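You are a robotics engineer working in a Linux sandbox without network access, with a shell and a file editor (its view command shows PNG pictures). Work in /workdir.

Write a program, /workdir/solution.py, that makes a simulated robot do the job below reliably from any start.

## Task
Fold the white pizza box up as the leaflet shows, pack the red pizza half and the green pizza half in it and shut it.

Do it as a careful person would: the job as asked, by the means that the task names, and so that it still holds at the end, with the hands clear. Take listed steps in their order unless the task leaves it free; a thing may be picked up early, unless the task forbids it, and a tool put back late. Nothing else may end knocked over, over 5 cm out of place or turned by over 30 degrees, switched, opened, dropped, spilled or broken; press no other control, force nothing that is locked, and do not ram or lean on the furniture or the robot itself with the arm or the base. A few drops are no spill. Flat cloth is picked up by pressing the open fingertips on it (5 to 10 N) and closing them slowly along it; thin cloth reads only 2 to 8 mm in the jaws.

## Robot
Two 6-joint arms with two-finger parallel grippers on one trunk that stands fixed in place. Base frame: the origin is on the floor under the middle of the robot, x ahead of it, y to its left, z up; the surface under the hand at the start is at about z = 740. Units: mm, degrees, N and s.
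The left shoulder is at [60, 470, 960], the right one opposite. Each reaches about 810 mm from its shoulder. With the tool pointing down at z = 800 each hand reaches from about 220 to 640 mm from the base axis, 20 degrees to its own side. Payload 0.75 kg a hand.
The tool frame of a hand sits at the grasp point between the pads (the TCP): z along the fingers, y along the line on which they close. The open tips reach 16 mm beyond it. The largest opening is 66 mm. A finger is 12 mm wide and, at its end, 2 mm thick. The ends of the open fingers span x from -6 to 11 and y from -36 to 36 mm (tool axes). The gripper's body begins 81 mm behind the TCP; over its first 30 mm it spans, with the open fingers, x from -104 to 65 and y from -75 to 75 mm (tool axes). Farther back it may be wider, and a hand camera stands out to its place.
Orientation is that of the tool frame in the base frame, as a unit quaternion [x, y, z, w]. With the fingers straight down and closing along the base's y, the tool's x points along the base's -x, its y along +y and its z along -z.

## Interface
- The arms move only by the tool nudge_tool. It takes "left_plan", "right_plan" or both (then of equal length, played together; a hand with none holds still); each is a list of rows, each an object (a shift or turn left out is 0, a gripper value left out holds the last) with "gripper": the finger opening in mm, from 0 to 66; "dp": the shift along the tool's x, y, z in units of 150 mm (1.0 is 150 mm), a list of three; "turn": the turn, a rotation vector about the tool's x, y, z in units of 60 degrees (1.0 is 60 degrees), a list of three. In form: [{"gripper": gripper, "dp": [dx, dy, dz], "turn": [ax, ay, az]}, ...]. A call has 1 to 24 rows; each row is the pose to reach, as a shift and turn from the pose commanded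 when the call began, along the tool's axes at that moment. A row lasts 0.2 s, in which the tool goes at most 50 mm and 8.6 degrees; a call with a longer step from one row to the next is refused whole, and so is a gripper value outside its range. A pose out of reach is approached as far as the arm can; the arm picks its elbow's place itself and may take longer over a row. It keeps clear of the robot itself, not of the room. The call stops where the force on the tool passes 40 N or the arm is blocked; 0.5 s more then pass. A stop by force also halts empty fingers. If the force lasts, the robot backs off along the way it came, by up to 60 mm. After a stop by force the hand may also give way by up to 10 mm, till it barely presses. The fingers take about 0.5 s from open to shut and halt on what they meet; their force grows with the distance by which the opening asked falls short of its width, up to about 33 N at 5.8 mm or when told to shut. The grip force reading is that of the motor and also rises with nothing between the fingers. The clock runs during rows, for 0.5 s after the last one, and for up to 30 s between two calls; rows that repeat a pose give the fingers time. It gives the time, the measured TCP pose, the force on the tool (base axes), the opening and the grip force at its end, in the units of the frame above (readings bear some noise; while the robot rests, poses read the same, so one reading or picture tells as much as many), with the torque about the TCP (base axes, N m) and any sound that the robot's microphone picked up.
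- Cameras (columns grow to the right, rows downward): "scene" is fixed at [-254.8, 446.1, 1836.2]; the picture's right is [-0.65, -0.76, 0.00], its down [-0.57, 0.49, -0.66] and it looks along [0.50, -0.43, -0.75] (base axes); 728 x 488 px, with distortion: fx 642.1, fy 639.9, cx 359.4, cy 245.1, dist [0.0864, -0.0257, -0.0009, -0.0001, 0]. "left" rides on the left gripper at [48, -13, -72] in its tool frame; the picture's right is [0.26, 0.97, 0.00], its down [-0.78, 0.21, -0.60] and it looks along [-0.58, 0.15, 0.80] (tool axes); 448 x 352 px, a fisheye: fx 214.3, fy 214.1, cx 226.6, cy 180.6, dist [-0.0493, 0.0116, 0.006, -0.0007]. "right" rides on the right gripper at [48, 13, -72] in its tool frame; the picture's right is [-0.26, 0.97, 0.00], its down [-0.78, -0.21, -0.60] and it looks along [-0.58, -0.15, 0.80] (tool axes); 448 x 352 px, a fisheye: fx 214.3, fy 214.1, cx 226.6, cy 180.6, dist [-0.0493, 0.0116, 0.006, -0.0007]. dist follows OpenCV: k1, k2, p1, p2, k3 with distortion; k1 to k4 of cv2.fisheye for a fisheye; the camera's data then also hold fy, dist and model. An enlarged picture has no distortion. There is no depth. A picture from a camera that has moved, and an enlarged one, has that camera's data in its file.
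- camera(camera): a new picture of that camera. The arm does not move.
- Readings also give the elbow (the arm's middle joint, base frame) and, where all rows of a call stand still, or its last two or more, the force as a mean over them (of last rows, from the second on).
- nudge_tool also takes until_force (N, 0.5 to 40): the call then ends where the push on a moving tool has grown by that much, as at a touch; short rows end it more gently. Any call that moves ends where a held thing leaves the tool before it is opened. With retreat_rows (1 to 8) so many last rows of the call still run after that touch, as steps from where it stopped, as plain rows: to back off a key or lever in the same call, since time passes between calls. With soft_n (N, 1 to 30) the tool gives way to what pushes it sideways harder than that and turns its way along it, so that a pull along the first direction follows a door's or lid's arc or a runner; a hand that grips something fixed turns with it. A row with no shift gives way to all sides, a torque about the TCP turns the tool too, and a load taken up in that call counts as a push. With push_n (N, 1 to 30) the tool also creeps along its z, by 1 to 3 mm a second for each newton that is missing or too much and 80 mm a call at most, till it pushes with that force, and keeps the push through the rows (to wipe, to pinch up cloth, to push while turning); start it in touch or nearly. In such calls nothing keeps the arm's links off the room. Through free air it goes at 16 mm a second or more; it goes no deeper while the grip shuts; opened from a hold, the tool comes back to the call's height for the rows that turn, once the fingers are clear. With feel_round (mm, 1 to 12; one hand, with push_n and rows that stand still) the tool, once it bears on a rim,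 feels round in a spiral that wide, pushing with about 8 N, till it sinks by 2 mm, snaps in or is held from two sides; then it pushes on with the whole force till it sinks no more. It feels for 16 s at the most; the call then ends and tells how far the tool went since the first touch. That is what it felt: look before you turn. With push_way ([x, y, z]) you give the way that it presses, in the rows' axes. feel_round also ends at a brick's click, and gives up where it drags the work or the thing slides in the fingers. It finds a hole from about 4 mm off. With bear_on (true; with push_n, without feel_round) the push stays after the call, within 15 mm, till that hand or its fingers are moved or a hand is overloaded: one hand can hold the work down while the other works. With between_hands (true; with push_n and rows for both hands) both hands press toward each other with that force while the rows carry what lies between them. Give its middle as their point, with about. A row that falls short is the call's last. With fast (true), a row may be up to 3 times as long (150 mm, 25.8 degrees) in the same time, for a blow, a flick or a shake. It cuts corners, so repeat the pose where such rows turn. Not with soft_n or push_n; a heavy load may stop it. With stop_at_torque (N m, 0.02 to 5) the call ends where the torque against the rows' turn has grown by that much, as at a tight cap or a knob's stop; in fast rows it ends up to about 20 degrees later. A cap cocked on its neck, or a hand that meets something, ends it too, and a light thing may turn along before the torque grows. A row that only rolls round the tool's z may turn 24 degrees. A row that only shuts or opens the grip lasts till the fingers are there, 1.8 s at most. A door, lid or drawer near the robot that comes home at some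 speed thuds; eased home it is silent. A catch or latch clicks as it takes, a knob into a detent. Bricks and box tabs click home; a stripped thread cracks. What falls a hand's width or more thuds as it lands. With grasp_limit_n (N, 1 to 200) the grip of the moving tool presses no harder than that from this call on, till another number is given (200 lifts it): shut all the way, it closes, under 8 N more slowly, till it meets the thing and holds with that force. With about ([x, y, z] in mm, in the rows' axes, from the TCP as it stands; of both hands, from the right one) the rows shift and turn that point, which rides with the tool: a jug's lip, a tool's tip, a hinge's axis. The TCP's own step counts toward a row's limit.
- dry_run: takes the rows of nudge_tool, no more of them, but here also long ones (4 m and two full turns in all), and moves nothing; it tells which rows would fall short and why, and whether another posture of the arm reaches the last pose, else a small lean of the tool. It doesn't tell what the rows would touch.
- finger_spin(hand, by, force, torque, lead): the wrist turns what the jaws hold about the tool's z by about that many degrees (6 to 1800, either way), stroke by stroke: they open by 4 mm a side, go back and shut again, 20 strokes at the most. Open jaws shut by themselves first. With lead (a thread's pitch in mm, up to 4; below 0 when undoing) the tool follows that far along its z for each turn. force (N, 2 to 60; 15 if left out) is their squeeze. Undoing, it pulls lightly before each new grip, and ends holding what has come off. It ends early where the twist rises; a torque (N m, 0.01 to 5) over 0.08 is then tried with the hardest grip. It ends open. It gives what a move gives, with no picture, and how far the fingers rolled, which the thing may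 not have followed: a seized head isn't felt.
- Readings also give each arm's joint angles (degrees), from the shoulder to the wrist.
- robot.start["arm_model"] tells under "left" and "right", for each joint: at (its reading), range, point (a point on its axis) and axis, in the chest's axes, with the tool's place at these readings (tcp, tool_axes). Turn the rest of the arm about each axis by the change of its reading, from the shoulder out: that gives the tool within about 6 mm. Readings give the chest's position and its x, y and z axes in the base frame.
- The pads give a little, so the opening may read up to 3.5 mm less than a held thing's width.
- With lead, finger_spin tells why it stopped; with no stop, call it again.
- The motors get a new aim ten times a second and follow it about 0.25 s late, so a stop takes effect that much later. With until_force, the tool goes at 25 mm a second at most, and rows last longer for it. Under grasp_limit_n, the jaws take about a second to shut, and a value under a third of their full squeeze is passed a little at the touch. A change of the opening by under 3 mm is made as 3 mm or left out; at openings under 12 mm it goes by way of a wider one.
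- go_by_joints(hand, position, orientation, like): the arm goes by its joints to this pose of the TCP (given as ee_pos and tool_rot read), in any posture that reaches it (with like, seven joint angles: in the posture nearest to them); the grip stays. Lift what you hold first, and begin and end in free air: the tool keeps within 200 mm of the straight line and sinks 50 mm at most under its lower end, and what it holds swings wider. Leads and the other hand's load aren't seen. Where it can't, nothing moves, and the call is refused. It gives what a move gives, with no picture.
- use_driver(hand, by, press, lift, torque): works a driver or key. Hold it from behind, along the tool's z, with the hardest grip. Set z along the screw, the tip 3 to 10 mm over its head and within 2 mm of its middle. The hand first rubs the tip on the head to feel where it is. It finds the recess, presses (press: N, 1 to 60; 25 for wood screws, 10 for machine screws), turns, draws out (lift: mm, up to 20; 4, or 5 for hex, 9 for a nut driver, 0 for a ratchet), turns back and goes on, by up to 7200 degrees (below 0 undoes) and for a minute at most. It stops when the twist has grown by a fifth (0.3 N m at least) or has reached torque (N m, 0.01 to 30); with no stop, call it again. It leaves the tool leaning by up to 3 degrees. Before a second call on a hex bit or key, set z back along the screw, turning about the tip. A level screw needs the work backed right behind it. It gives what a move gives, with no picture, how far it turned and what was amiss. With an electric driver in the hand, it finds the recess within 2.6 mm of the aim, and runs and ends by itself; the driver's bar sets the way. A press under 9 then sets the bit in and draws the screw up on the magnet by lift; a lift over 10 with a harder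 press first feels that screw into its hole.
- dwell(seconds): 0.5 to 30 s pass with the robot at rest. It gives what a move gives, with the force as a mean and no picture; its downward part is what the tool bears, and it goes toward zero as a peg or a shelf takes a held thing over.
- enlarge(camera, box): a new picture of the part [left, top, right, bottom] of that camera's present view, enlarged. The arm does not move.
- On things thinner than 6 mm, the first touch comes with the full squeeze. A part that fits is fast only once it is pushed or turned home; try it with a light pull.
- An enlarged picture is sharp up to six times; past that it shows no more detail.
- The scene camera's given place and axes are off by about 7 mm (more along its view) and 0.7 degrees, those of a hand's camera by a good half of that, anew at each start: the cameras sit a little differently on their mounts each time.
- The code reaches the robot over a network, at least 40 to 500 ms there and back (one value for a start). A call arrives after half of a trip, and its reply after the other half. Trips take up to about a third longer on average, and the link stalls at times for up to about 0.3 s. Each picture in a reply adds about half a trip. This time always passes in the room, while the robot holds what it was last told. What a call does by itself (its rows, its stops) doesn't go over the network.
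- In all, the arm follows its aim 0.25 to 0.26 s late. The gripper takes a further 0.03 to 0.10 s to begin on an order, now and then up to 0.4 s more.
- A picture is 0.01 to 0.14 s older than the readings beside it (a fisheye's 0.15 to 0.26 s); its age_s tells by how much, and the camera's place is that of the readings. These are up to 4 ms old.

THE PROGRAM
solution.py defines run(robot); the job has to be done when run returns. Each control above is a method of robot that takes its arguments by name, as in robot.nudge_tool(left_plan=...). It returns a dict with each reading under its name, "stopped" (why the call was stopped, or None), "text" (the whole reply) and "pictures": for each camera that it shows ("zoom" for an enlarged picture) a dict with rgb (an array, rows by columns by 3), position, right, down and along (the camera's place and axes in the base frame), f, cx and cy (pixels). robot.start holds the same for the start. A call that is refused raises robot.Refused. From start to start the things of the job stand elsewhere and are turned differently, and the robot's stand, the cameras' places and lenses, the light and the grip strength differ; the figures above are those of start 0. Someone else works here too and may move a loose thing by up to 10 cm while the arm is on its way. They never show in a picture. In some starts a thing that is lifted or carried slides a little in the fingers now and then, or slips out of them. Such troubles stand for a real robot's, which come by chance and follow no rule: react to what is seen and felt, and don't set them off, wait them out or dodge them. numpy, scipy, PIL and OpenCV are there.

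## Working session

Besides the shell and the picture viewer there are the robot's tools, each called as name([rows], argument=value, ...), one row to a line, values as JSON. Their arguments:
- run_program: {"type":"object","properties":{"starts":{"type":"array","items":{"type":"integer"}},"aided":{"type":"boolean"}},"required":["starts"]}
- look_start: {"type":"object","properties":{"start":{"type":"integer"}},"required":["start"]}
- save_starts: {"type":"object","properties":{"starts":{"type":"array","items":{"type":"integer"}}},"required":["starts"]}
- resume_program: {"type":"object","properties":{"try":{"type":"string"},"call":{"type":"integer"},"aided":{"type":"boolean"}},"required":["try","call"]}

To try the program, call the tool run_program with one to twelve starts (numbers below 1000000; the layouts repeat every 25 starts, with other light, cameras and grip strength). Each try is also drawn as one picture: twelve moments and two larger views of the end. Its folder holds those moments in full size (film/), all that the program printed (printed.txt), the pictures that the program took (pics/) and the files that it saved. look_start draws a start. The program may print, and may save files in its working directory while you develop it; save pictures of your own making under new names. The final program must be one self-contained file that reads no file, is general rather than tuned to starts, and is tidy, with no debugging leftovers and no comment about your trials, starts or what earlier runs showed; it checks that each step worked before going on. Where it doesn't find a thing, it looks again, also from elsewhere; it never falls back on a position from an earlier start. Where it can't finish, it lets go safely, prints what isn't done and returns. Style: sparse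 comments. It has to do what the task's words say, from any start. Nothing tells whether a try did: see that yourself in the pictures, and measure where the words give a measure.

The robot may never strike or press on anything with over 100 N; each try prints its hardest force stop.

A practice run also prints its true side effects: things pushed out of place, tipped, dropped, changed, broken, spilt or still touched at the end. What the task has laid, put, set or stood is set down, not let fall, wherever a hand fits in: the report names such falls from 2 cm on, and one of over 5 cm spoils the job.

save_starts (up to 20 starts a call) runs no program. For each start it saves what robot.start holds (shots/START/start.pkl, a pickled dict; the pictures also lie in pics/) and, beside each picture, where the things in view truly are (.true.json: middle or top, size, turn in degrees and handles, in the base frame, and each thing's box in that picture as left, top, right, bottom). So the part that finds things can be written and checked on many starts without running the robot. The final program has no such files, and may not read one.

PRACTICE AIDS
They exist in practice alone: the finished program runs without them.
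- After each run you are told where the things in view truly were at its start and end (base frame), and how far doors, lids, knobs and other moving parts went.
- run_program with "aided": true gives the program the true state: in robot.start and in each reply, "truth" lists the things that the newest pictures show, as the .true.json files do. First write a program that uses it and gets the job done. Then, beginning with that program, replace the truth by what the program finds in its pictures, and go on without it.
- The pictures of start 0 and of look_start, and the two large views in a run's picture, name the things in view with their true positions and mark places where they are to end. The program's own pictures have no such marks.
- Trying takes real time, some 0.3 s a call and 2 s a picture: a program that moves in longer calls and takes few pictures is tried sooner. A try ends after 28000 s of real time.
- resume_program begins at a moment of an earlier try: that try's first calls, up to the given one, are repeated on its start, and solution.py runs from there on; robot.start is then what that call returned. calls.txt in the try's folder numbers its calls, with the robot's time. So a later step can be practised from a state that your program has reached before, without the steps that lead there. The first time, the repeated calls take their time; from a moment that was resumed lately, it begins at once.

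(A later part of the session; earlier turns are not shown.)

run_program(starts=[5], aided=true)

```text
start 5: the program ran to its end; ended at 1 s after 10 calls; force stops 0; side effects: none; picture: runs/003_start5/film.png
truly, at the start (base frame, mm): white pizza box middle [385.0, -11.0, 741.0], turned -175.0 degrees; red pizza half middle [587.0, 28.0, 756.0], turned 97.0 degrees; white pizza box inside top [386.0, -12.0, 743.0], turned -175.0 degrees; green pizza half middle [598.0, -61.0, 756.0], turned -83.0 degrees; white pizza box lid middle [400.0, -188.0, 741.0], turned to -0.0 degrees (shut 90.0, open 0.0); white pizza box right lid wing middle [312.0, -198.0, 741.0], turned to 0.0 degrees (shut 90.0, open 0.0); white pizza box inner wall middle [374.0, 132.0, 741.0], turned to 0.0 degrees (shut 90.0, open 0.0); white pizza box wall top middle [376.0, 107.0, 741.0], turned to -0.0 degrees (shut 90.0, open 0.0); white pizza box lid flap middle [406.0, -270.0, 741.0], turned to 0.0 degrees (shut 90.0, open 0.0); white pizza box front wall middle [378.0, 81.0, 741.0], turned to -0.0 degrees (shut 90.0, open 0.0); white pizza box back wall middle [393.0, -102.0, 741.0], turned to -0.0 degrees (shut 90.0, open 0.0); white pizza box right back ear middle [294.0, -110.0, 741.0], turned to 0.0 degrees (shut 90.0, open 0.0); white pizza box left front ear middle [476.0, 91.0, 741.0], turned to -0.0 degrees (shut 90.0, open 0.0); white pizza box left lid wing middle [489.0, -184.0, 741.0], turned to 0.0 degrees (shut 90.0, open 0.0); white pizza box right front ear middle [279.0, 75.0, 741.0], turned to -0.0 degrees (shut 90.0, open 0.0); white pizza box left back ear middle [491.0, -94.0, 741.0], turned to 0.0 degrees (shut 90.0, open 0.0)
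truly, at the end (base frame, mm): white pizza box middle [385.0, -11.0, 741.0], turned -175.0 degrees; red pizza half middle [587.0, 28.0, 756.0], turned 97.0 degrees; white pizza box inside top [386.0, -12.0, 743.0], turned -175.0 degrees; green pizza half middle [598.0, -61.0, 756.0], turned -83.0 degrees; white pizza box lid middle [400.0, -188.0, 741.0], turned to -0.0 degrees (shut 90.0, open 0.0); white pizza box right lid wing middle [312.0, -198.0, 741.0], turned to 0.0 degrees (shut 90.0, open 0.0); white pizza box inner wall middle [374.0, 132.0, 741.0], turned to 0.0 degrees (shut 90.0, open 0.0); white pizza box wall top middle [376.0, 107.0, 741.0], turned to -0.0 degrees (shut 90.0, open 0.0); white pizza box lid flap middle [406.0, -270.0, 741.0], turned to 0.0 degrees (shut 90.0, open 0.0); white pizza box front wall middle [378.0, 81.0, 741.0], turned to -0.0 degrees (shut 90.0, open 0.0); white pizza box back wall middle [393.0, -102.0, 741.0], turned to -0.0 degrees (shut 90.0, open 0.0); white pizza box right back ear middle [294.0, -110.0, 741.0], turned to 0.0 degrees (shut 90.0, open 0.0); white pizza box left front ear middle [476.0, 91.0, 741.0], turned to -0.0 degrees (shut 90.0, open 0.0); white pizza box left lid wing middle [489.0, -184.0, 741.0], turned to 0.0 degrees (shut 90.0, open 0.0); white pizza box right front ear middle [279.0, 75.0, 741.0], turned to -0.0 degrees (shut 90.0, open 0.0); white pizza box left back ear middle [491.0, -94.0, 741.0], turned to 0.0 degrees (shut 90.0, open 0.0)
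truly, parts that move: white pizza box lid turns from 90 (shut) to 0 (open) degrees: -0 at the start, -0 to -0 on the way, -0 at the end; white pizza box right lid wing turns from 90 (shut) to 0 (open) degrees: 0 at the start, 0 to 0 on the way, 0 at the end; white pizza box inner wall turns from 90 (shut) to 0 (open) degrees: 0 at the start, 0 to 0 on the way, 0 at the end; white pizza box wall top turns from 90 (shut) to 0 (open) degrees: -0 at the start, -0 to -0 on the way, -0 at the end; white pizza box lid flap turns from 90 (shut) to 0 (open) degrees: 0 at the start, 0 to 0 on the way, 0 at the end; white pizza box front wall turns from 90 (shut) to 0 (open) degrees: -0 at the start, -0 to -0 on the way, -0 at the end; white pizza box back wall turns from 90 (shut) to 0 (open) degrees: -0 at the start, -0 to -0 on the way, -0 at the end; white pizza box right back ear turns from 90 (shut) to 0 (open) degrees: 0 at the start, 0 to 0 on the way, 0 at the end
 2779.3, 'cx': -490.9, 'cy': 682.2, 'age_s': 0.109, 'rgb': (485, 728, 3)}
3.50 times; it has an f, cx and cy of its own
{'position': array([ 104.7, -694.9, 1310. ]), 'right': array([ 0.8852, -0.4653,  0.    ]), 'down': array([-0.2528, -0.4809, -0.8396]), 'along': array([ 0.3906,  0.7431, -0.5433]), 'f': 2200.4, 'cx': -549.1, 'cy': 467.8, 'age_s': 0.116, 'rgb': (485, 728, 3)}
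4.05 times; it has an f, cx and cy of its own
{'position': array([ 104.7, -694.9, 1310. ]), 'right': array([ 0.8852, -0.4653,  0.    ]), 'down': array([-0.2528, -0.4809, -0.8396]), 'along': array([ 0.3906,  0.7431, -0.5433]), 'f': 2542.2, 'cx': -299.8, 'cy': 424.7, 'age_s': 0.113, 'rgb': (485, 728, 3)}
4.07 times; it has an f, cx and cy of its own
{'position': array([ 104.7, -694.9, 1310. ]), 'right': array([ 0.8852, -0.4653,  0.    ]), 'down': array([-0.2528, -0.4809, -0.8396]), 'along': array([ 0.3906,  0.7431, -0.5433]), 'f': 2555.8, 'cx': -718.4, 'cy': 182.1, 'age_s': 0.111, 'rgb': (485, 728, 3)}
3.46 times; it has an f, cx and cy of its own
{'position': array([ 104.7, -694.9, 1310. ]), 'right': array([ 0.8852, -0.4653,  0.    ]), 'down': array([-0.2528, -0.4809, -0.8396]), 'along': array([ 0.3906,  0.7431, -0.5433]), 'f': 2175.3, 'cx': -169.9, 'cy': 190.9, 'age_s': 0.052, 'rgb': (485, 728, 3)}
2.12 times; it has an f, cx and cy of its own
{'position': array([ 104.7, -694.9, 1310. ]), 'right': array([ 0.8852, -0.4653,  0.    ]), 'down': array([-0.2528, -0.4809, -0.8396]), 'along': array([ 0.3906,  0.7431, -0.5433]), 'f': 1331.9, 'cx': 414.9, 'cy': 31.9, 'age_s': 0.059, 'rgb': (485, 728, 3)}
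4.04 times; it has an f, cx and cy of its own
{'position': array([ 104.7, -694.9, 1310. ]), 'right': array([ 0.8852, -0.4653,  0.    ]), 'down': array([-0.2528, -0.4809, -0.8396]), 'along': array([ 0.3906,  0.7431, -0.5433]), 'f': 2537.1, 'cx': 743.0, 'cy': 61.0, 'age_s': 0.056, 'rgb': (485, 728, 3)}
3.50 times; it has an f, cx and cy of its own
{'position': array([ 104.7, -694.9, 1310. ]), 'right': array([ 0.8852, -0.4653,  0.    ]), 'down': array([-0.2528, -0.4809, -0.8396]), 'along': array([ 0.3906,  0.7431, -0.5433]), 'f': 2195.3, 'cx': 309.7, 'cy': -261.9, 'age_s': 0.064, 'rgb': (485, 728, 3)}
4.84 times; it has an f, cx and cy of its own
{'position': array([ 104.7, -694.9, 1310. ]), 'right': array([ 0.8852, -0.4653,  0.    ]), 'down': array([-0.2528, -0.4809, -0.8396]), 'along': array([ 0.3906,  0.7431, -0.5433]), 'f': 3040.8, 'cx': 23.5, 'cy': 121.8, 'age_s': 0.071, 'rgb': (485, 728, 3)}
```

```bash
cd /workdir; ls -R runs/003_start5 | head -60; head -c 7000 runs/003_start5/printed.txt; cat runs/003_start5/calls.txt; python3 -c "
from PIL import Image
import glob
f=sorted(glob.glob('runs/003_start5/pics/*zoom*.png'))
print(f)
W=Image.new('RGB',(728*2,488*3))
for j,n in enumerate(f[:6]): W.paste(Image.open(n),(728*(j%2),488*(j//2)))
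W.save('tmp/a.png')
W=Image.new('RGB',(728*2,488*2))
for j,n in enumerate(f[6:]): W.paste(Image.open(n),(728*(j%2),488*(j//2)))
W.save('tmp/b.png')
"
```

```text
runs/003_start5:
calls.txt
film
film.png
pics
printed.txt
solution.py

runs/003_start5/film:
00_0s.png
01_0s.png
02_0s.png
03_0s.png
04_0s.png
05_0s.png
06_1s.png
07_1s.png
08_1s.png
09_1s.png
10_1s.png
11_1s.png

runs/003_start5/pics:
000_left.json
000_left.png
000_right.json
000_right.png
000_scene.json
000_scene.png
001_zoom.json
001_zoom.png
002_zoom.json
002_zoom.png
003_zoom.json
003_zoom.png
004_zoom.json
004_zoom.png
005_zoom.json
005_zoom.png
006_zoom.json
006_zoom.png
007_zoom.json
007_zoom.png
008_zoom.json
008_zoom.png
009_zoom.json
009_zoom.png
010_zoom.json
010_zoom.png
[{"name": "white pizza box", "centre": [385.0, -11.0, 741.0], "size": [153.0, 138.0, 3.0], "yaw": -175.0, "tilt": 0, "foot_top_z": [740.0, 743.0]}, {"name": "red pizza half", "centre": [587.0, 28.0, 756.0], "size": [50.0, 99.0, 16.0], "yaw": 97.0, "tilt": 0, "foot_top_z": [748.0, 764.0]}, {"name": "white pizza box inside", "top": [386.0, -12.0, 743.0], "size": [126.0, 101.0], "yaw": -175.0}, {"name": "green pizza half", "centre": [598.0, -61.0, 756.0], "size": [50.0, 99.0, 16.0], "yaw": -83.0, "tilt": 0, "foot_top_z": [748.0, 764.0]}, {"name": "white pizza box lid", "centre": [400.0, -188.0, 741.0], "moves": "turns", "axis": [-1.0, -0.08, 0.0], "pivot": [395.0, -124.0, 741.0], "now": -0.0, "shut_open": [90.0, 0.0]}, {"name": "white pizza box right lid wing", "centre": [312.0, -198.0, 741.0], "handles": [[300.0, -210.0, 741.0]], "moves": "turns", "axis": [-0.08, 1.0, 0.0], "pivot": [328.0, -194.0, 741.0], "now": 0.0, "shut_open": [90.0, 0.0]}, {"name": "white pizza box inner wall", "centre": [374.0, 132.0, 741.0], "handles": [[373.0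, 146.0, 741.0]], "moves": "turns", "axis": [1.0, 0.08, 0.0], "pivot": [376.0, 110.0, 741.0], "now": 0.0, "shut_open": [90.0, 0.0]}, {"name": "white pizza box wall top", "centre": [376.0, 107.0, 741.0], "moves": "turns", "axis": [1.0, 0.08, 0.0], "pivot": [376.0, 103.0, 741.0], "now": -0.0, "shut_open": [90.0, 0.0]}, {"name": "white pizza box lid flap", "centre": [406.0, -270.0, 741.0], "handles": [[407.0, -281.0, 741.0]], "moves": "turns", "axis": [-1.0, -0.08, 0.0], "pivot": [405.0, -252.0, 741.0], "now": 0.0, "shut_open": [90.0, 0.0]}, {"name": "white pizza box front wall", "centre": [378.0, 81.0, 741.0], "moves": "turns", "axis": [1.0, 0.08, 0.0], "pivot": [380.0, 58.0, 741.0], "now": -0.0, "shut_open": [90.0, 0.0]}, {"name": "white pizza box back wall", "centre": [393.0, -102.0, 741.0], "moves": "turns", "axis": [-1.0, -0.08, 0.0], "pivot": [391.0, -80.0, 741.0], "now": -0.0, "shut_open": [90.0, 0.0]}, {"name": "white pizza box right back ear", "centre": [294.0, -110.0, 741.0], "handles": [[300.0, -128.0, 741.0]], "moves": "turns", "axis": [-1.0, -0.08, 0.0], "pivot": [291.0, -84.0, 741.0], "now": 0.0, "shut_open": [90.0, 0.0]}, {"name": "white pizza box left front ear", "centre": [476.0, 91.0, 741.0], "handles": [[466.0, 113.0, 741.0]], "moves": "turns", "axis": [1.0, 0.08, 0.0], "pivot": [480.0, 63.0, 741.0], "now": -0.0, "shut_open": [90.0, 0.0]}, {"name": "white pizza box left lid wing", "centre": [489.0, -184.0, 741.0], "handles": [[502.0, -193.0, 741.0]], "moves": "turns", "axis": [0.08, -1.0, 0.0], "pivot": [472.0, -183.0, 741.0], "now": 0.0, "shut_open": [90.0, 0.0]}, {"name": "white pizza box right front ear", "centre": [279.0, 75.0, 741.0], "handles": [[282.0, 98.0, 741.0]], "moves": "turns", "axis": [1.0, 0.08, 0.0], "pivot": [281.0, 47.0, 741.0], "now":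 -0.0, "shut_open": [90.0, 0.0]}, {"name": "white pizza box left back ear", "centre": [491.0, -94.0, 741.0], "handles": [[484.0, -113.0, 741.0]], "moves": "turns", "axis": [-1.0, -0.08, 0.0], "pivot": [490.0, -68.0, 741.0], "now": 0.0, "shut_open": [90.0, 0.0]}]
['Refused', 'start']
1.52 times; it has an f, cx and cy of its own
{'position': array([ 104.7, -694.9, 1310. ]), 'right': array([ 0.8852, -0.4653,  0.    ]), 'down': array([-0.2528, -0.4809, -0.8396]), 'along': array([ 0.3906,  0.7431, -0.5433]), 'f': 956.2, 'cx': 173.0, 'cy': 280.1, 'age_s': 0.111, 'rgb': (485, 728, 3)}
4.42 times; it has an f, cx and cy of its own
{'position': array([ 104.7, -694.9, 1310. ]), 'right': array([ 0.8852, -0.4653,  0.    ]), 'down': array([-0.2528, -0.4809, -0.8396]), 'along': array([ 0.3906,  0.7431, -0.5433]), 'f': 2779.3, 'cx': -490.9, 'cy': 682.2, 'age_s': 0.109, 'rgb': (485, 728, 3)}
3.50 times; it has an f, cx and cy of its own
{'position': array([ 104.7, -694.9, 1310. ]), 'right': array([ 0.8852, -0.4653,  0.    ]), 'down': array([-0.2528, -0.4809, -0.8396]), 'along': array([ 0.3906,  0.7431, -0.5433]), 'f': 2200.4, 'cx': -549.1, 'cy': 467.8, 'age_s': 0.116, 'rgb': (485, 728, 3)}
4.05 times; it has an f, cx and cy of its own
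{'position': array([ 104.7, -694.9, 1310. ]), 'right': array([ 0.8852, -0.4653,  0.    ]), 'down': array([-0.2528, -0.4809, -0.8396]), 'along': array([ 0.3906,  0.7431, -0.5433]), 'f': 2542.2, 'cx': -299.8, 'cy': 424.7, 'age_s': 0.113, 'rgb': (485, 728, 3)}
4.07 times; it has an f, cx and cy of its own
{'position': array([ 104.7, -694.9, 1310. ]), 'right': array([ 0.8852, -0.4653,  0.    ]), 'down': array([-0.2528, -0.4809, -0.8396]), 'along': array([ 0.3906,  0.7431, -0.5433]), 'f': 2555.8, 'cx': -718.4, 'cy': 182.1, 'age_s': 0.111, 'rgb': (485, 728, 3)}
3.46 times; it has an f, cx and cy of its own
{'position': array([ 104.7, -694.9, 1310. ]), 'right': array([ 0.8852, -0.4653,  0.    ]), 'down': array([-0.2528, -0.4809, -0.8396]), 'along': array([ 0.3906,  0.7431, -0.5433]), 'f': 2175.3, 'cx': -169.9, 'cy': 190.9, 'age_s': 0.052, 'rgb': (485, 728, 3)}
2.12 times; it has an f, cx and cy of its own
{'position': array([ 104.7, -694.9, 1310. ]), 'right': array([ 0.8852, -0.4653,  0.    ]), 'down': array([-0.2528, -0.4809, -0.8396]), 'along': array([ 0.3906,  0.7431, -0.5433]), 'f': 1331.9, 'cx': 414.9, 'cy': 31.9, 'age_s': 0.059, 'rgb': (485, 728, 3)}
4.04 times; it has an f, cx and cy of its own
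{'position': array([ 104.7, -694.9, 1310. ]), 'right': array([ 0.8852, -0.4653,  0.    ]), 'down': array([-0.2528, -0.4809, -0.8396]), 'along': array([ 0.3906,  0.7431, -0.5433]), 'f': 2537.1, 'cx': 743.0, 'cy': 61.0, 'age_s': 0.056, 'rgb': (485, 728, 3)}
3.50 times; it has an f, cx and cy of its own
{'position': array([ 104.7, -694.9, 1310. ]), 'right': array([ 0.8852, -0.4653,  0.    ]), 'down': array([-0.2528, -0.4809, -0.8396]), 'along': array([ 0.3906,  0.7431, -0.5433]), 'f': 2195.3, 'cx': 309.7, 'cy': -261.9, 'age_s': 0.064, 'rgb': (485, 728, 3)}
4.84 times; it has an f, cx and cy of its own
{'position': array([ 104.7, -694.9, 1310. ]), 'right': array([ 0.8852, -0.4653,  0.    ]), 'down': array([-0.2528, -0.4809, -0.8396]), 'along': array([ 0.3906,  0.7431, -0.5433]), 'f': 3040.8, 'cx': 23.5, 'cy': 121.8, 'age_s': 0.071, 'rgb': (485, 728, 3)}
1 0.1 s enlarge
2 0.2 s enlarge
3 0.3 s enlarge
4 0.5 s enlarge
5 0.6 s enlarge
6 0.7 s enlarge
7 0.9 s enlarge
8 1.0 s enlarge
9 1.1 s enlarge
10 1.3 s enlarge
['runs/003_start5/pics/001_zoom.png', 'runs/003_start5/pics/002_zoom.png', 'runs/003_start5/pics/003_zoom.png', 'runs/003_start5/pics/004_zoom.png', 'runs/003_start5/pics/005_zoom.png', 'runs/003_start5/pics/006_zoom.png', 'runs/003_start5/pics/007_zoom.png', 'runs/003_start5/pics/008_zoom.png', 'runs/003_start5/pics/009_zoom.png', 'runs/003_start5/pics/010_zoom.png']
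```

View /workdir/tmp/a.png

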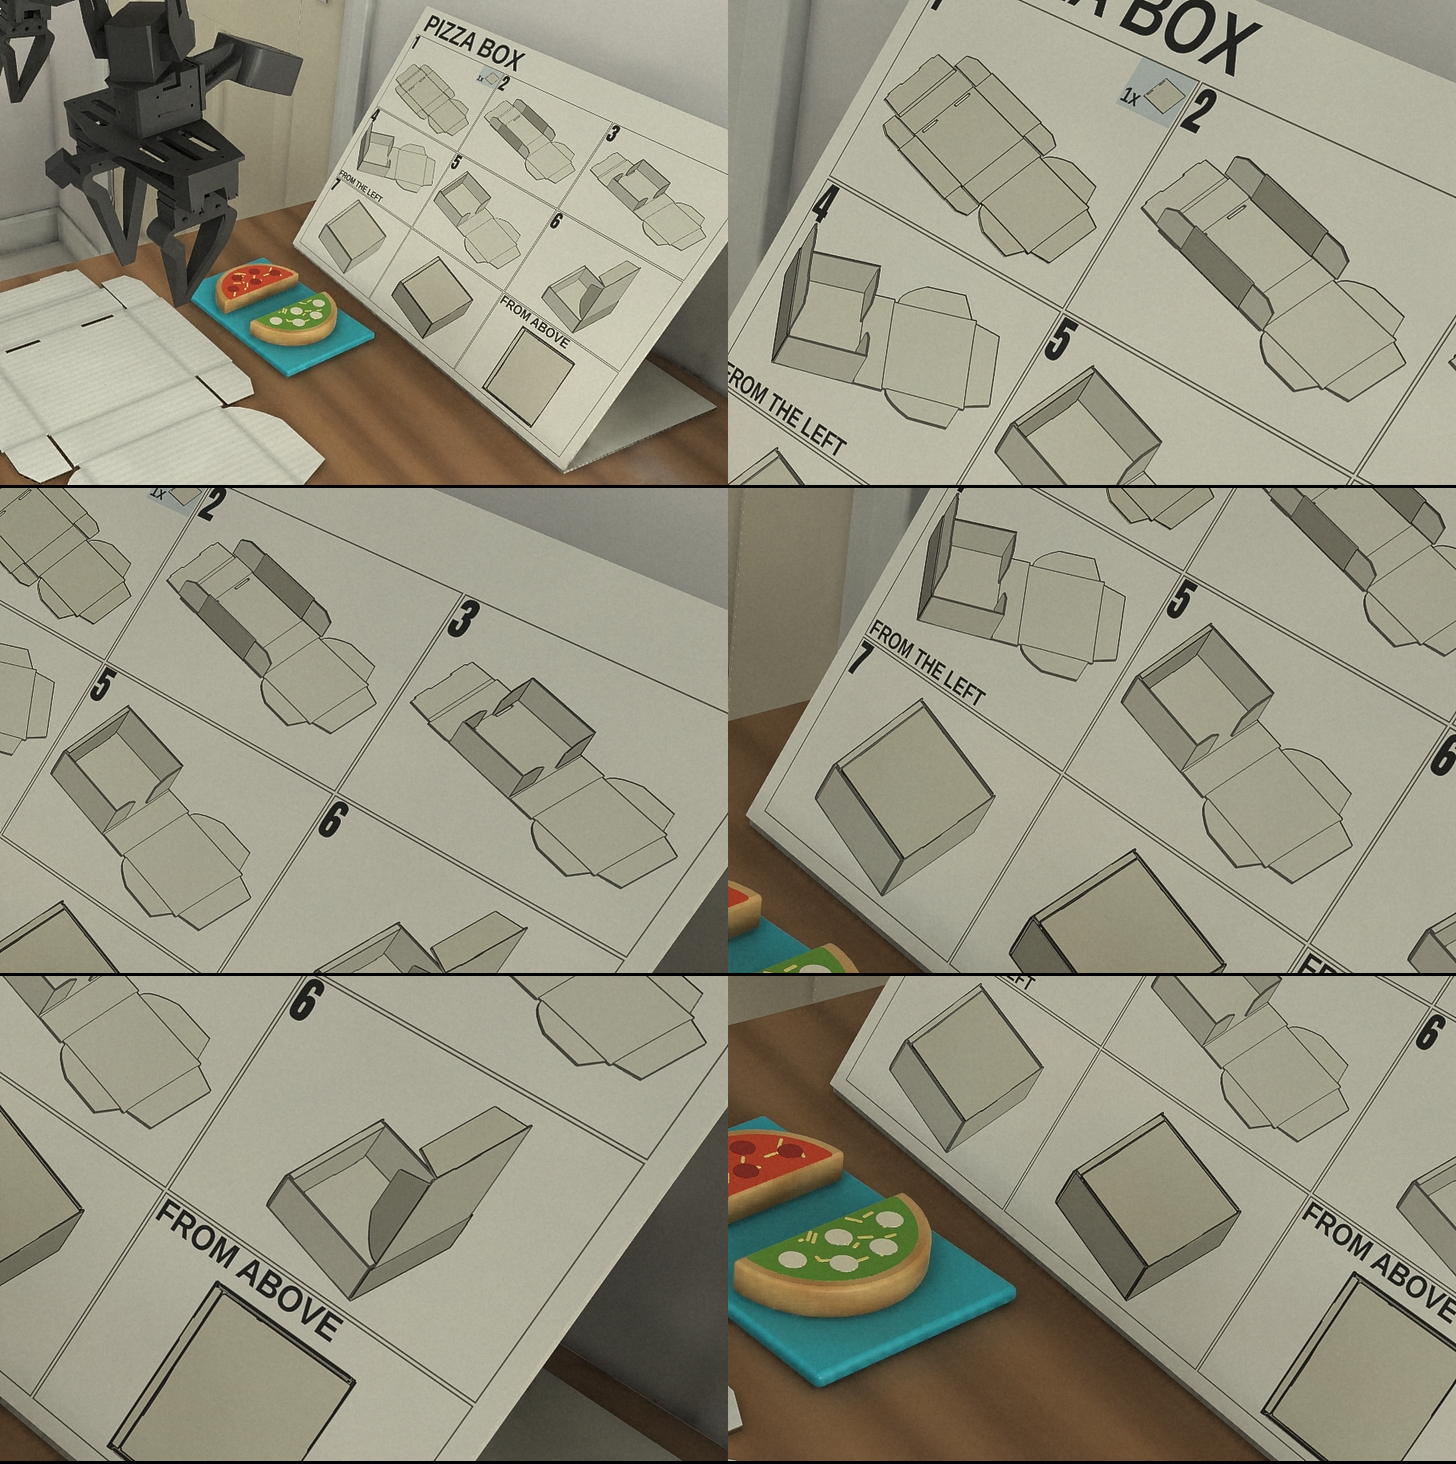

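View /workdir/tmp/b.png

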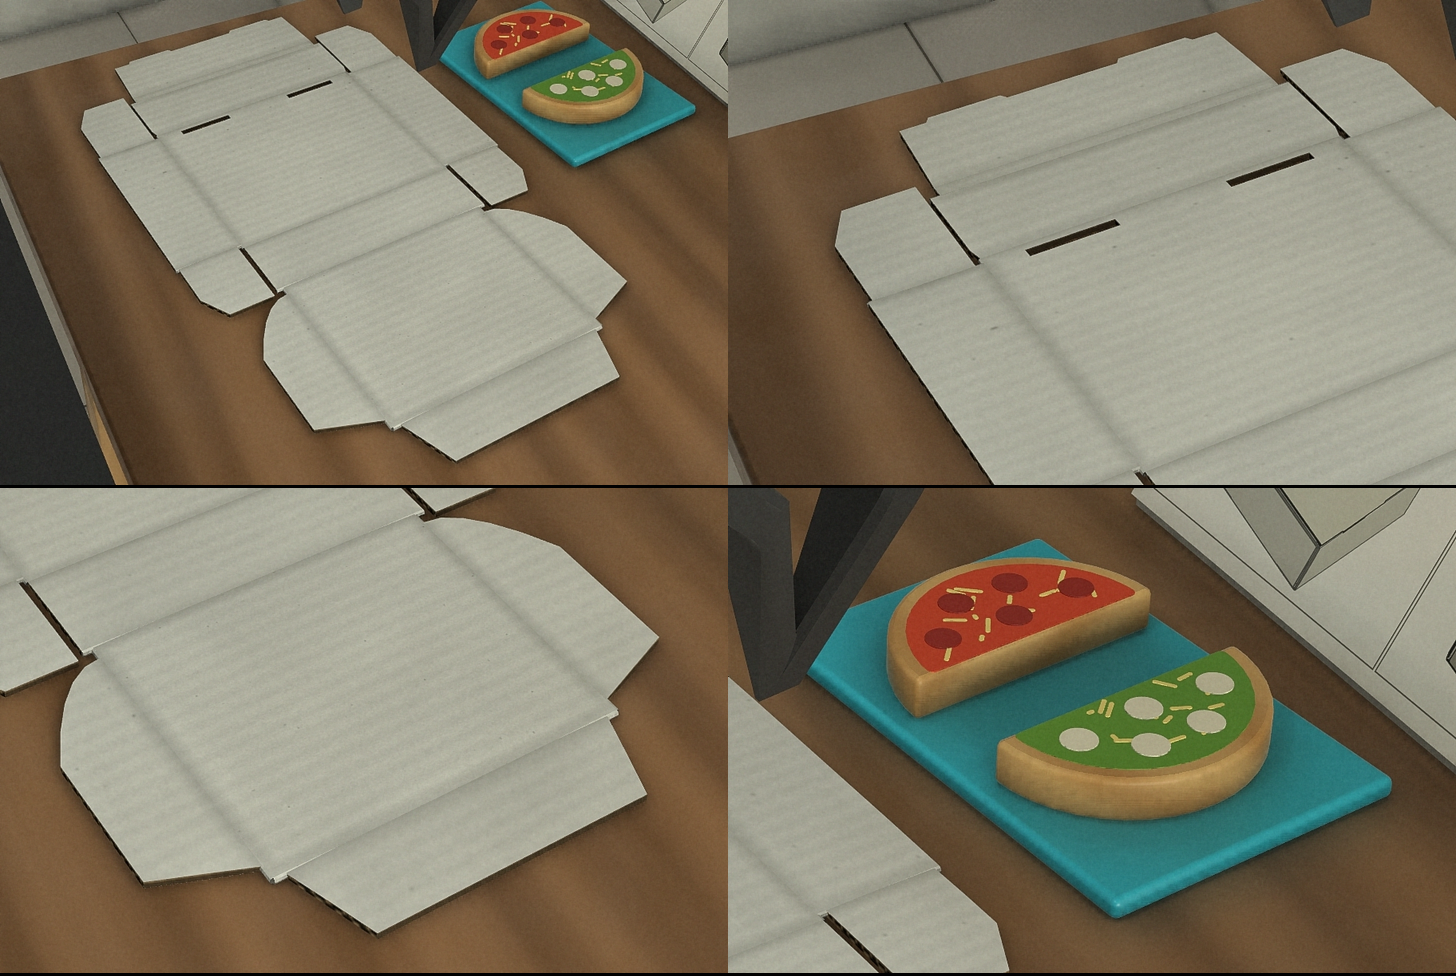

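```bash
cd /workdir; pip list 2>/dev/null | head -30; which gcc g++ cc; cat > tmp/geo.py <<'EOF'
import json, numpy as np, glob, collections
acc=collections.defaultdict(list)
for i in range(25):
    th={}
    for c in ('scene','left','right'):
        for x in json.load(open(f'shots/{i}/pics/000_{c}.true.json'))['things']: th[x['name']]=x
    b=th['white pizza box']; c=np.array(b['centre'][:2]); a=np.radians(b['yaw']-180)
    R=np.array([[np.cos(a),-np.sin(a)],[np.sin(a),np.cos(a)]])
    for n,x in th.items():
        if n.startswith('white pizza box '):
            for k in ('centre','pivot','top'):
                if k in x: acc[n[16:],k].append((np.array(x[k][:2])-c)@R)
            if 'handles' in x: acc[n[16:],'handle'].append((np.array(x['handles'][0][:2])-c)@R)
            if 'axis' in x: acc[n[16:],'axis'].append(np.array(x['axis'][:2])@R)
    print(i, [ (n[:14],x['centre'][:2]) for n,x in th.items() if 'pizza' not in n])
for k in sorted(acc): print(k,len(acc[k]),np.mean(acc[k],0).round(2),np.std(acc[k],0).round(1))
EOF
python3 tmp/geo.py
```

```text
0 [('parasol canopy', [398.0, -435.0]), ('parasol pole', [543.0, -460.0])]
1 [('parasol pole', [543.0, -460.0]), ('parasol canopy', [398.0, -435.0]), ('peg strip', [543.0, -460.0])]
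2 [('parasol canopy', [398.0, -485.0])]
3 []
4 []
5 []
6 []
7 [('parasol canopy', [398.0, -535.0])]
8 []
9 []
10 []
11 [('toy serving bo', [559.0, 3.0])]
12 []
13 []
14 []
15 []
16 []
17 []
18 []
19 [('toy serving bo', [535.0, -7.0])]
20 []
21 []
22 []
23 []
24 []
('back wall', 'axis') 25 [-1.  0.] [0. 0.]
('back wall', 'centre') 25 [-5.000e-02 -9.177e+01] [0.6 0.4]
('back wall', 'pivot') 25 [ 2.000e-02 -6.918e+01] [0.4 0.5]
('front wall', 'axis') 24 [ 1. -0.] [0. 0.]
('front wall', 'centre') 24 [ 0.17 91.84] [0.6 0.5]
('front wall', 'pivot') 24 [ 0.19 69.09] [0.6 0.4]
('inner wall', 'axis') 20 [ 1. -0.] [0. 0.]
('inner wall', 'centre') 20 [1.000e-01 1.432e+02] [1.  0.4]
('inner wall', 'handle') 20 [ -0.   157.15] [1.1 0.5]
('inner wall', 'pivot') 20 [  0.15 120.89] [0.8 0.3]
('inside', 'top') 25 [ 0.07 -1.7 ] [0.4 0.5]
('left back ear', 'axis') 23 [-1.  0.] [0. 0.]
('left back ear', 'centre') 23 [ 98.88 -91.29] [0.6 0.7]
('left back ear', 'handle') 23 [  89.65 -110.42] [0.5 0.6]
('left back ear', 'pivot') 23 [ 99.61 -65.78] [0.5 0.7]
('left front ear', 'axis') 13 [1. 0.] [0. 0.]
('left front ear', 'centre') 13 [98.97 94.24] [0.6 0.7]
('left front ear', 'handle') 13 [ 89.83 116.45] [0.9 0.8]
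('left front ear', 'pivot') 13 [99.84 65.75] [0.6 0.8]
('left lid wing', 'axis') 18 [-0. -1.] [0. 0.]
('left lid wing', 'centre') 18 [  88.73 -181.08] [0.6 0.6]
('left lid wing', 'handle') 18 [ 100.77 -191.28] [0.9 0.6]
('left lid wing', 'pivot') 18 [  72.02 -178.49] [0.9 0.5]
('left side', 'axis') 18 [-0. -1.] [0. 0.]
('left side', 'centre') 18 [99.16 -0.13] [0.4 0.7]
('left side', 'pivot') 18 [76.61 -0.14] [0.4 0.8]
('lid', 'axis') 22 [-1.  0.] [0. 0.]
('lid', 'centre') 22 [-1.3000e-01 -1.7829e+02] [0.8 0.4]
('lid', 'pivot') 22 [  -0.13 -113.95] [0.5 0.4]
('lid flap', 'axis') 18 [-1.  0.] [0. 0.]
('lid flap', 'centre') 18 [  -0.3  -260.21] [1.1 0.5]
('lid flap', 'handle') 18 [  -0.38 -271.1 ] [1.2 0.4]
('lid flap', 'pivot') 18 [  -0.25 -242.12] [1.1 0.4]
('right back ear', 'axis') 24 [-1.  0.] [0. 0.]
('right back ear', 'centre') 24 [-99.13 -91.02] [0.5 0.5]
('right back ear', 'handle') 24 [ -94.8  -110.13] [0.6 0.6]
('right back ear', 'pivot') 24 [-99.75 -65.45] [0.4 0.6]
('right front ear', 'axis') 22 [ 1. -0.] [0. 0.]
('right front ear', 'centre') 22 [-98.72  94.41] [0.6 0.6]
('right front ear', 'handle') 22 [-94.4  116.56] [0.7 0.5]
('right front ear', 'pivot') 22 [-99.4   65.68] [0.5 0.5]
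('right lid wing', 'axis') 20 [0. 1.] [0. 0.]
('right lid wing', 'centre') 20 [ -89.13 -180.86] [0.9 0.5]
('right lid wing', 'handle') 20 [-101.37 -191.08] [0.8 0.6]
('right lid wing', 'pivot') 20 [ -72.31 -178.07] [0.8 0.5]
('right side', 'axis') 19 [0. 1.] [0. 0.]
('right side', 'centre') 19 [-99.07   0.12] [0.3 0.7]
('right side', 'pivot') 19 [-7.629e+01  7.000e-02] [0.3 0.5]
('wall top', 'axis') 25 [ 1. -0.] [0. 0.]
('wall top', 'centre') 25 [  0.14 117.73] [0.9 0.4]
('wall top', 'pivot') 25 [  0.2  114.06] [0.8 0.4]which: no gcc in (/usr/local/sbin:/usr/local/bin:/usr/sbin:/usr/bin:/sbin:/bin)
which: no g++ in (/usr/local/sbin:/usr/local/bin:/usr/sbin:/usr/bin:/sbin:/bin)
which: no cc in (/usr/local/sbin:/usr/local/bin:/usr/sbin:/usr/bin:/sbin:/bin)
```

```bash
cd /workdir; cat > tmp/rect.py <<'EOF'
import json, numpy as np, cv2, pickle, sys
def proj(cam,P):
    R=np.array([cam['right'],cam['down'],cam['along']]); q=(P-np.array(cam['position']))@R.T
    x=q[...,0]/q[...,2]; y=q[...,1]/q[...,2]
    m=cam.get('model')
    if m=='radial':
        k1,k2,p1,p2,k3=cam['dist']; r2=x*x+y*y; s=1+k1*r2+k2*r2*r2+k3*r2**3
        x,y=x*s+2*p1*x*y+p2*(r2+2*x*x), y*s+p1*(r2+2*y*y)+2*p2*x*y
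    elif m=='fisheye':
        r=np.hypot(q[...,0],q[...,1]); t=np.arctan2(r,q[...,2]); k=cam['dist']
        td=t*(1+k[0]*t**2+k[1]*t**4+k[2]*t**6+k[3]*t**8)
        x=q[...,0]/r*td; y=q[...,1]/r*td
    return np.stack([cam['f']*x+cam['cx'],cam.get('fy',cam['f'])*y+cam['cy']],-1)
if __name__=='__main__':
    ims=[]
    for i in range(25):
        d=pickle.load(open(f'shots/{i}/start.pkl','rb')); cam=d['pictures']['scene']
        print(i,cam['position'],round(cam['f']),np.round(d['left_ee_pos']),np.round(d['right_ee_pos']),d['chest position'])
        xs,ys=np.meshgrid(np.arange(850,100,-2.5),np.arange(500,-600,-2.5),indexing='ij')
        P=np.stack([xs,ys,0*xs+741],-1); uv=proj(cam,P).astype(np.float32)
        im=cv2.remap(cam['rgb'],uv[...,0],uv[...,1],cv2.INTER_LINEAR)[...,::-1].copy()
        for x in range(200,850,100): cv2.line(im,(0,int((850-x)/2.5)),(12,int((850-x)/2.5)),(0,255,255))
        cv2.line(im,(200,0),(200,12),(0,255,255))
        cv2.putText(im,str(i),(5,20),0,0.7,(0,255,255),2)
        ims.append(im)
    cv2.imwrite('tmp/a.png',np.vstack([np.hstack(ims[k*5:k*5+5]) for k in range(5)]))
EOF
python3 tmp/rect.py
```

```text
0 [-254.8  446.1 1836.2] 642 [ 365.  203. 1011.] [ 334. -707. 1011.] [0.0, 0.1, 960.0]
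1 [  31.4 -763.2 1609.5] 553 [ 366.  284. 1038.] [ 366. -666. 1052.] [0.1, -0.0, 960.0]
2 [ 176.8  549.4 1445.8] 524 [ 332.  123. 1037.] [ 318. -723.  978.] [0.0, -0.1, 960.1]
3 [  -6.9  785.8 1631.5] 515 [321. 721. 986.] [ 316. -159. 1063.] [0.0, 0.1, 959.9]
4 [ 238.6 -726.1 1376.1] 535 [326. 135. 998.] [ 380. -172.  967.] [-0.1, 0.1, 959.9]
5 [ 104.7 -694.9 1310. ] 628 [386. 160. 979.] [ 358. -213.  974.] [-0.1, -0.0, 960.2]
6 [ 135.  -634.5 1411.9] 642 [342.  89. 970.] [ 367. -255. 1072.] [0.1, -0.0, 960.1]
7 [ 200.9 -852.6 1639.4] 642 [386. 156. 972.] [ 303. -740. 1045.] [-0.0, 0.1, 959.9]
8 [  30.9 -684.3 1812.1] 642 [ 338.  105. 1047.] [ 362. -208. 1045.] [0.1, -0.0, 960.0]
9 [ 229.  -714.5 1306.7] 642 [328. 132. 989.] [ 381. -168.  972.] [-0.0, 0.0, 959.9]
10 [ 371.7  369.1 1542.4] 590 [ 281.   66. 1058.] [ 426. -263. 1009.] [-0.0, -0.1, 960.1]
11 [ 231.8 -642.3 1372.9] 597 [ 318.  156. 1031.] [ 400. -115.  965.] [0.0, 0.1, 960.1]
12 [ -141.4 -1321.5  1701.1] 642 [376. 182. 984.] [ 322. -144.  992.] [0.0, -0.3, 959.9]
13 [ 271.3 -646.1 1496.2] 527 [ 324.  143. 1014.] [ 334. -111. 1032.] [0.0, -0.2, 959.8]
14 [  -1.7 -864.3 1670.2] 642 [ 318.  155. 1036.] [ 332. -119. 1052.] [0.1, 0.0, 959.9]
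15 [ 251.7 -654.4 1434.2] 571 [ 310.  170. 1071.] [ 276.  -84. 1056.] [-0.0, -0.1, 960.1]
16 [ 183.8 -549.7 1378.8] 642 [ 358.  215. 1026.] [ 276.  -85. 1045.] [0.0, 0.0, 960.0]
17 [ 257.8 -750.6 1348.3] 622 [365. 202. 968.] [ 322. -144. 1000.] [-0.1, -0.1, 960.1]
18 [ 130.1 -776.8 1873.4] 642 [423. 761. 962.] [ 315. -161. 1069.] [0.1, 0.1, 960.1]
19 [  22.8 -269.2 1579. ] 642 [ 309.  174. 1067.] [ 391. -140.  965.] [-0.2, -0.0, 960.0]
20 [ 209.4  686.1 1444.1] 587 [ 354.  222. 1010.] [ 345.  -68. 1018.] [0.0, -0.2, 960.0]
21 [  47.   797.7 1632.8] 481 [ 309.  735. 1034.] [ 338.  -99. 1015.] [0.1, 0.0, 960.0]
22 [  22.9  446.4 1621.6] 575 [ 422.  356. 1035.] [342. -81. 972.] [-0.1, 0.0, 960.1]
23 [-282.8  782.8 1912. ] 642 [ 348.  688. 1002.] [ 372. -188. 1000.] [0.1, 0.1, 960.0]
24 [ 240.2  609.8 1432.3] 600 [ 359.  214. 1053.] [345. -68. 998.] [0.2, 0.0, 959.9]
```

View /workdir/tmp/a.png

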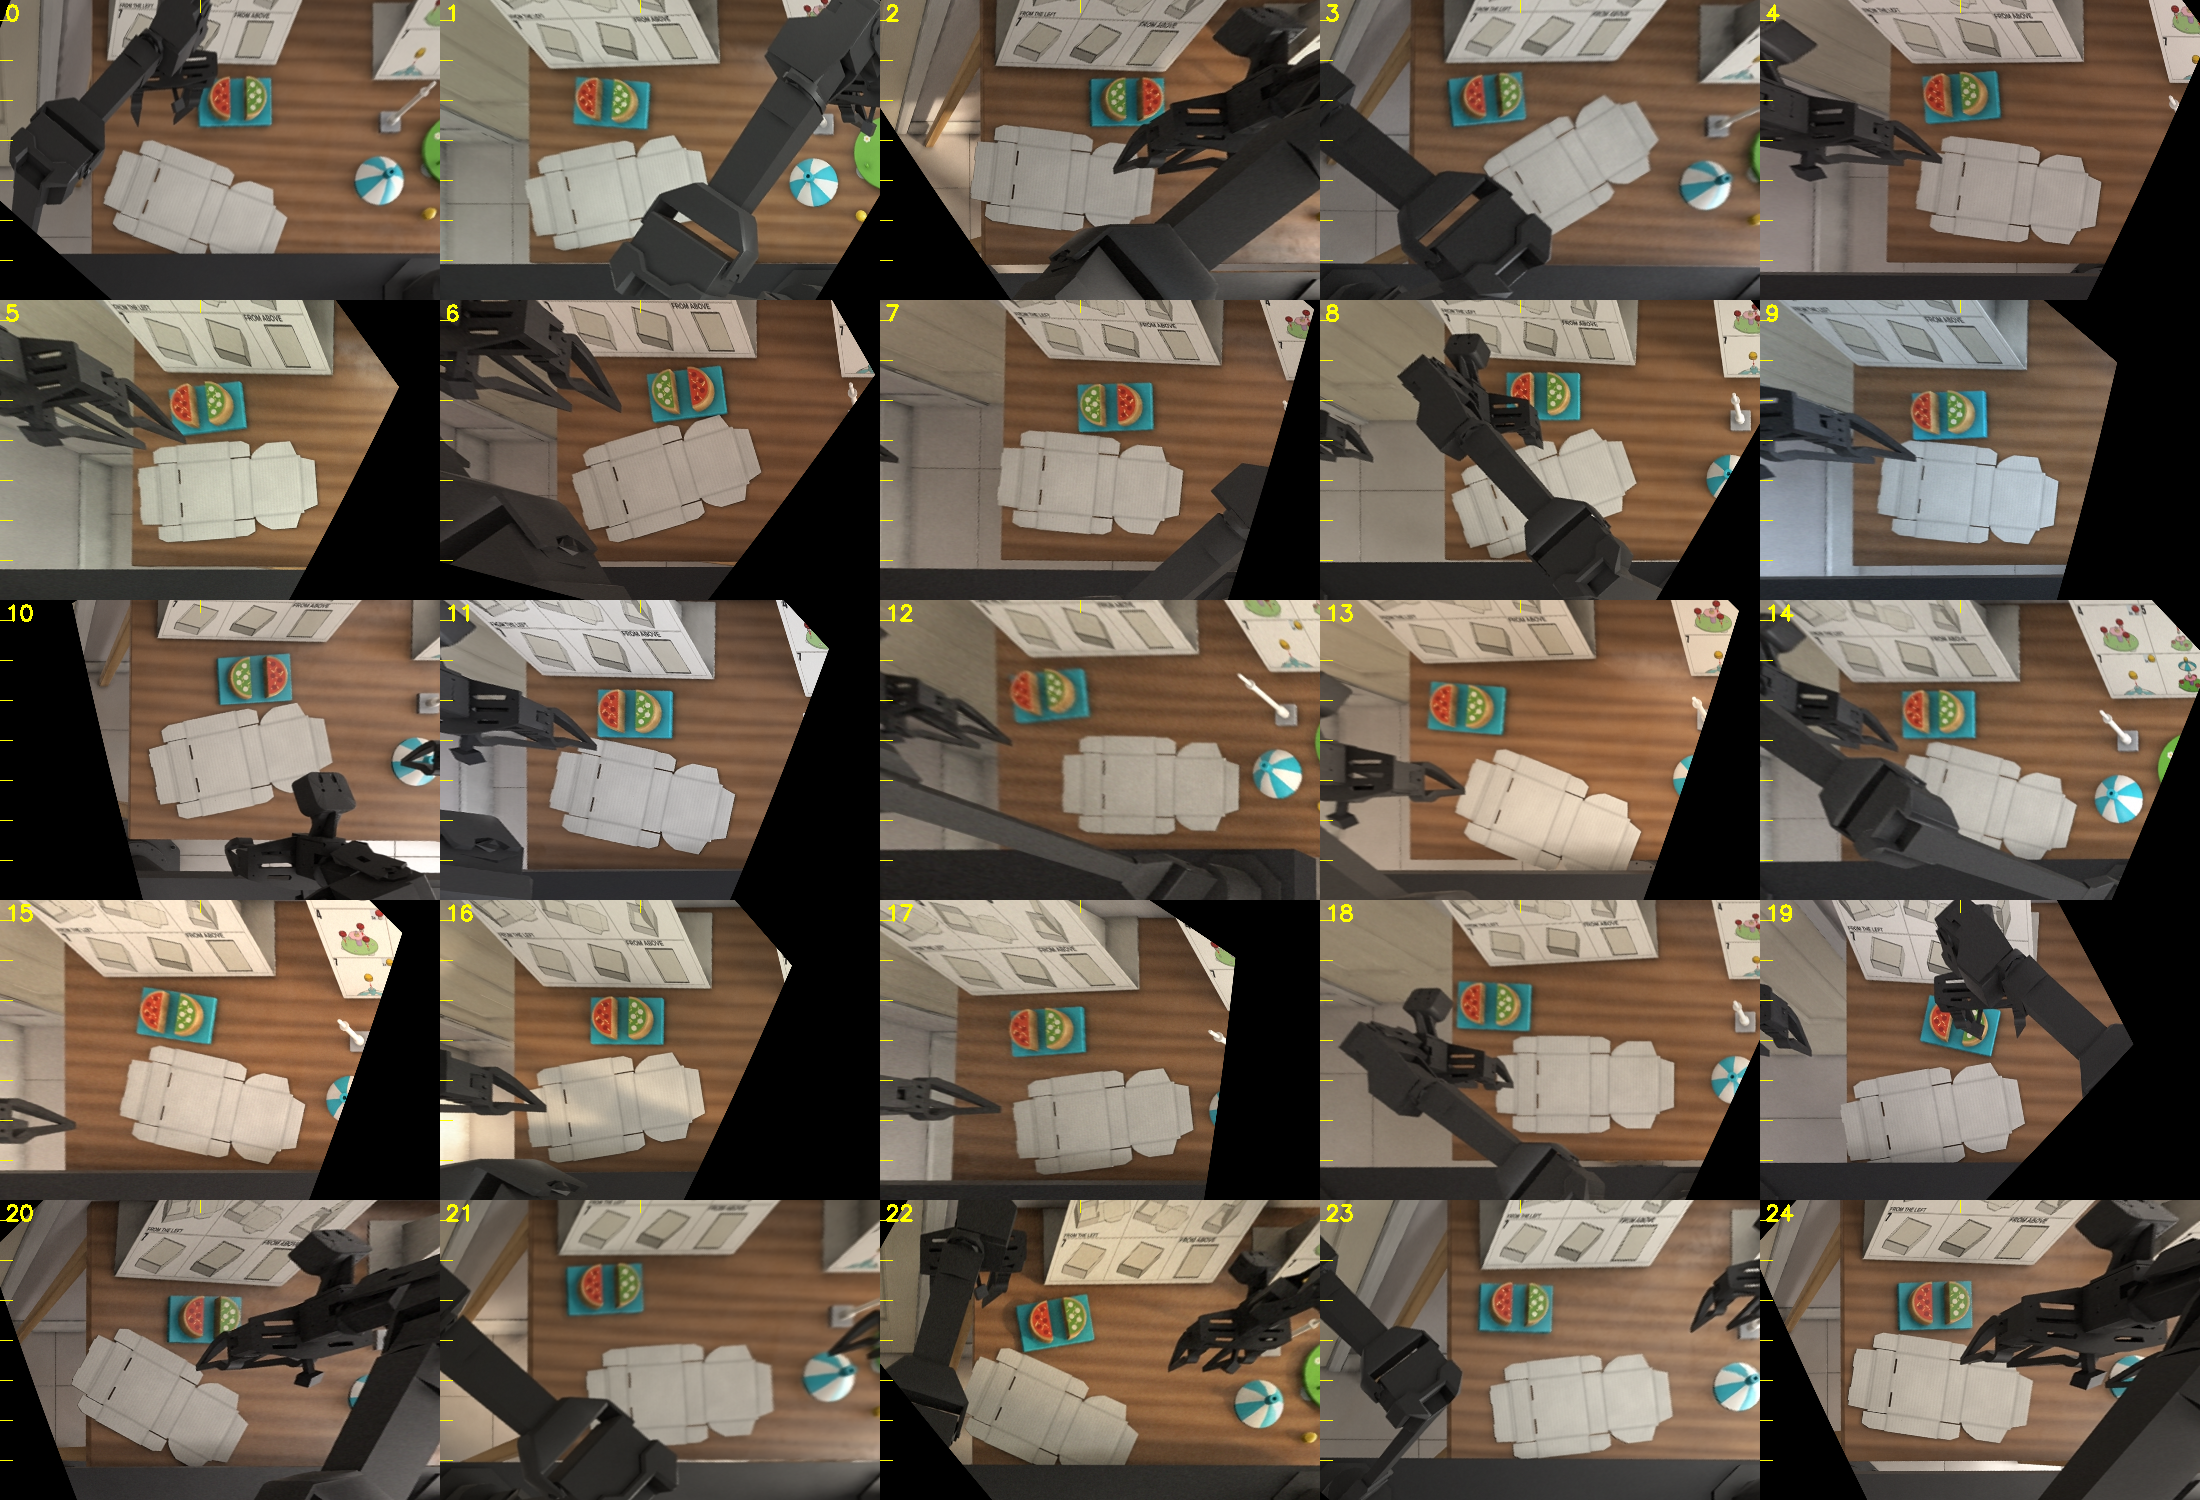

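```bash
cd /workdir; cat > tmp/rect2.py <<'EOF'
import json, numpy as np, cv2, sys
sys.path.insert(0,'tmp')
from rect import proj
from scipy.optimize import least_squares
n='runs/003_start5/pics/007_zoom'
cam=json.load(open(n+'.json')); im=cv2.imread(n+'.png')
a=np.radians(4.7); R=np.array([[np.cos(a),-np.sin(a),0],[np.sin(a),np.cos(a),0],[0,0,1]])
s=4
X,Y=np.meshgrid(np.arange(150,-150,-1/s),np.arange(200,-310,-1/s),indexing='ij')
out=[]
for k in ('007','008','009'):
    n=f'runs/003_start5/pics/{k}_zoom'
    cam=json.load(open(n+'.json')); im=cv2.imread(n+'.png')
    P=np.stack([X,Y,0*X],-1)@R.T+[385,-11,743]
    uv=proj(cam,P).astype(np.float32)
    o=cv2.remap(im,uv[...,0],uv[...,1],cv2.INTER_CUBIC)
    ok=(uv[...,0]>1)&(uv[...,0]<726)&(uv[...,1]>1)&(uv[...,1]<483)
    if out==[]: out=[o]
    else: out[0][ok]=o[ok]
o=out[0]
for y in range(-300,201,20):
    u=int((200-y)*s); cv2.line(o,(u,0),(u,10),(0,255,255)); cv2.putText(o,str(y),(u-15,25),0,0.45,(0,255,255))
for x in range(-140,141,20):
    v=int((150-x)*s); cv2.line(o,(0,v),(10,v),(0,255,255)); cv2.putText(o,str(x),(12,v+5),0,0.45,(0,255,255))
cv2.imwrite('tmp/a.png',o)
EOF
python3 tmp/rect2.py
```

```text
(no output)
```

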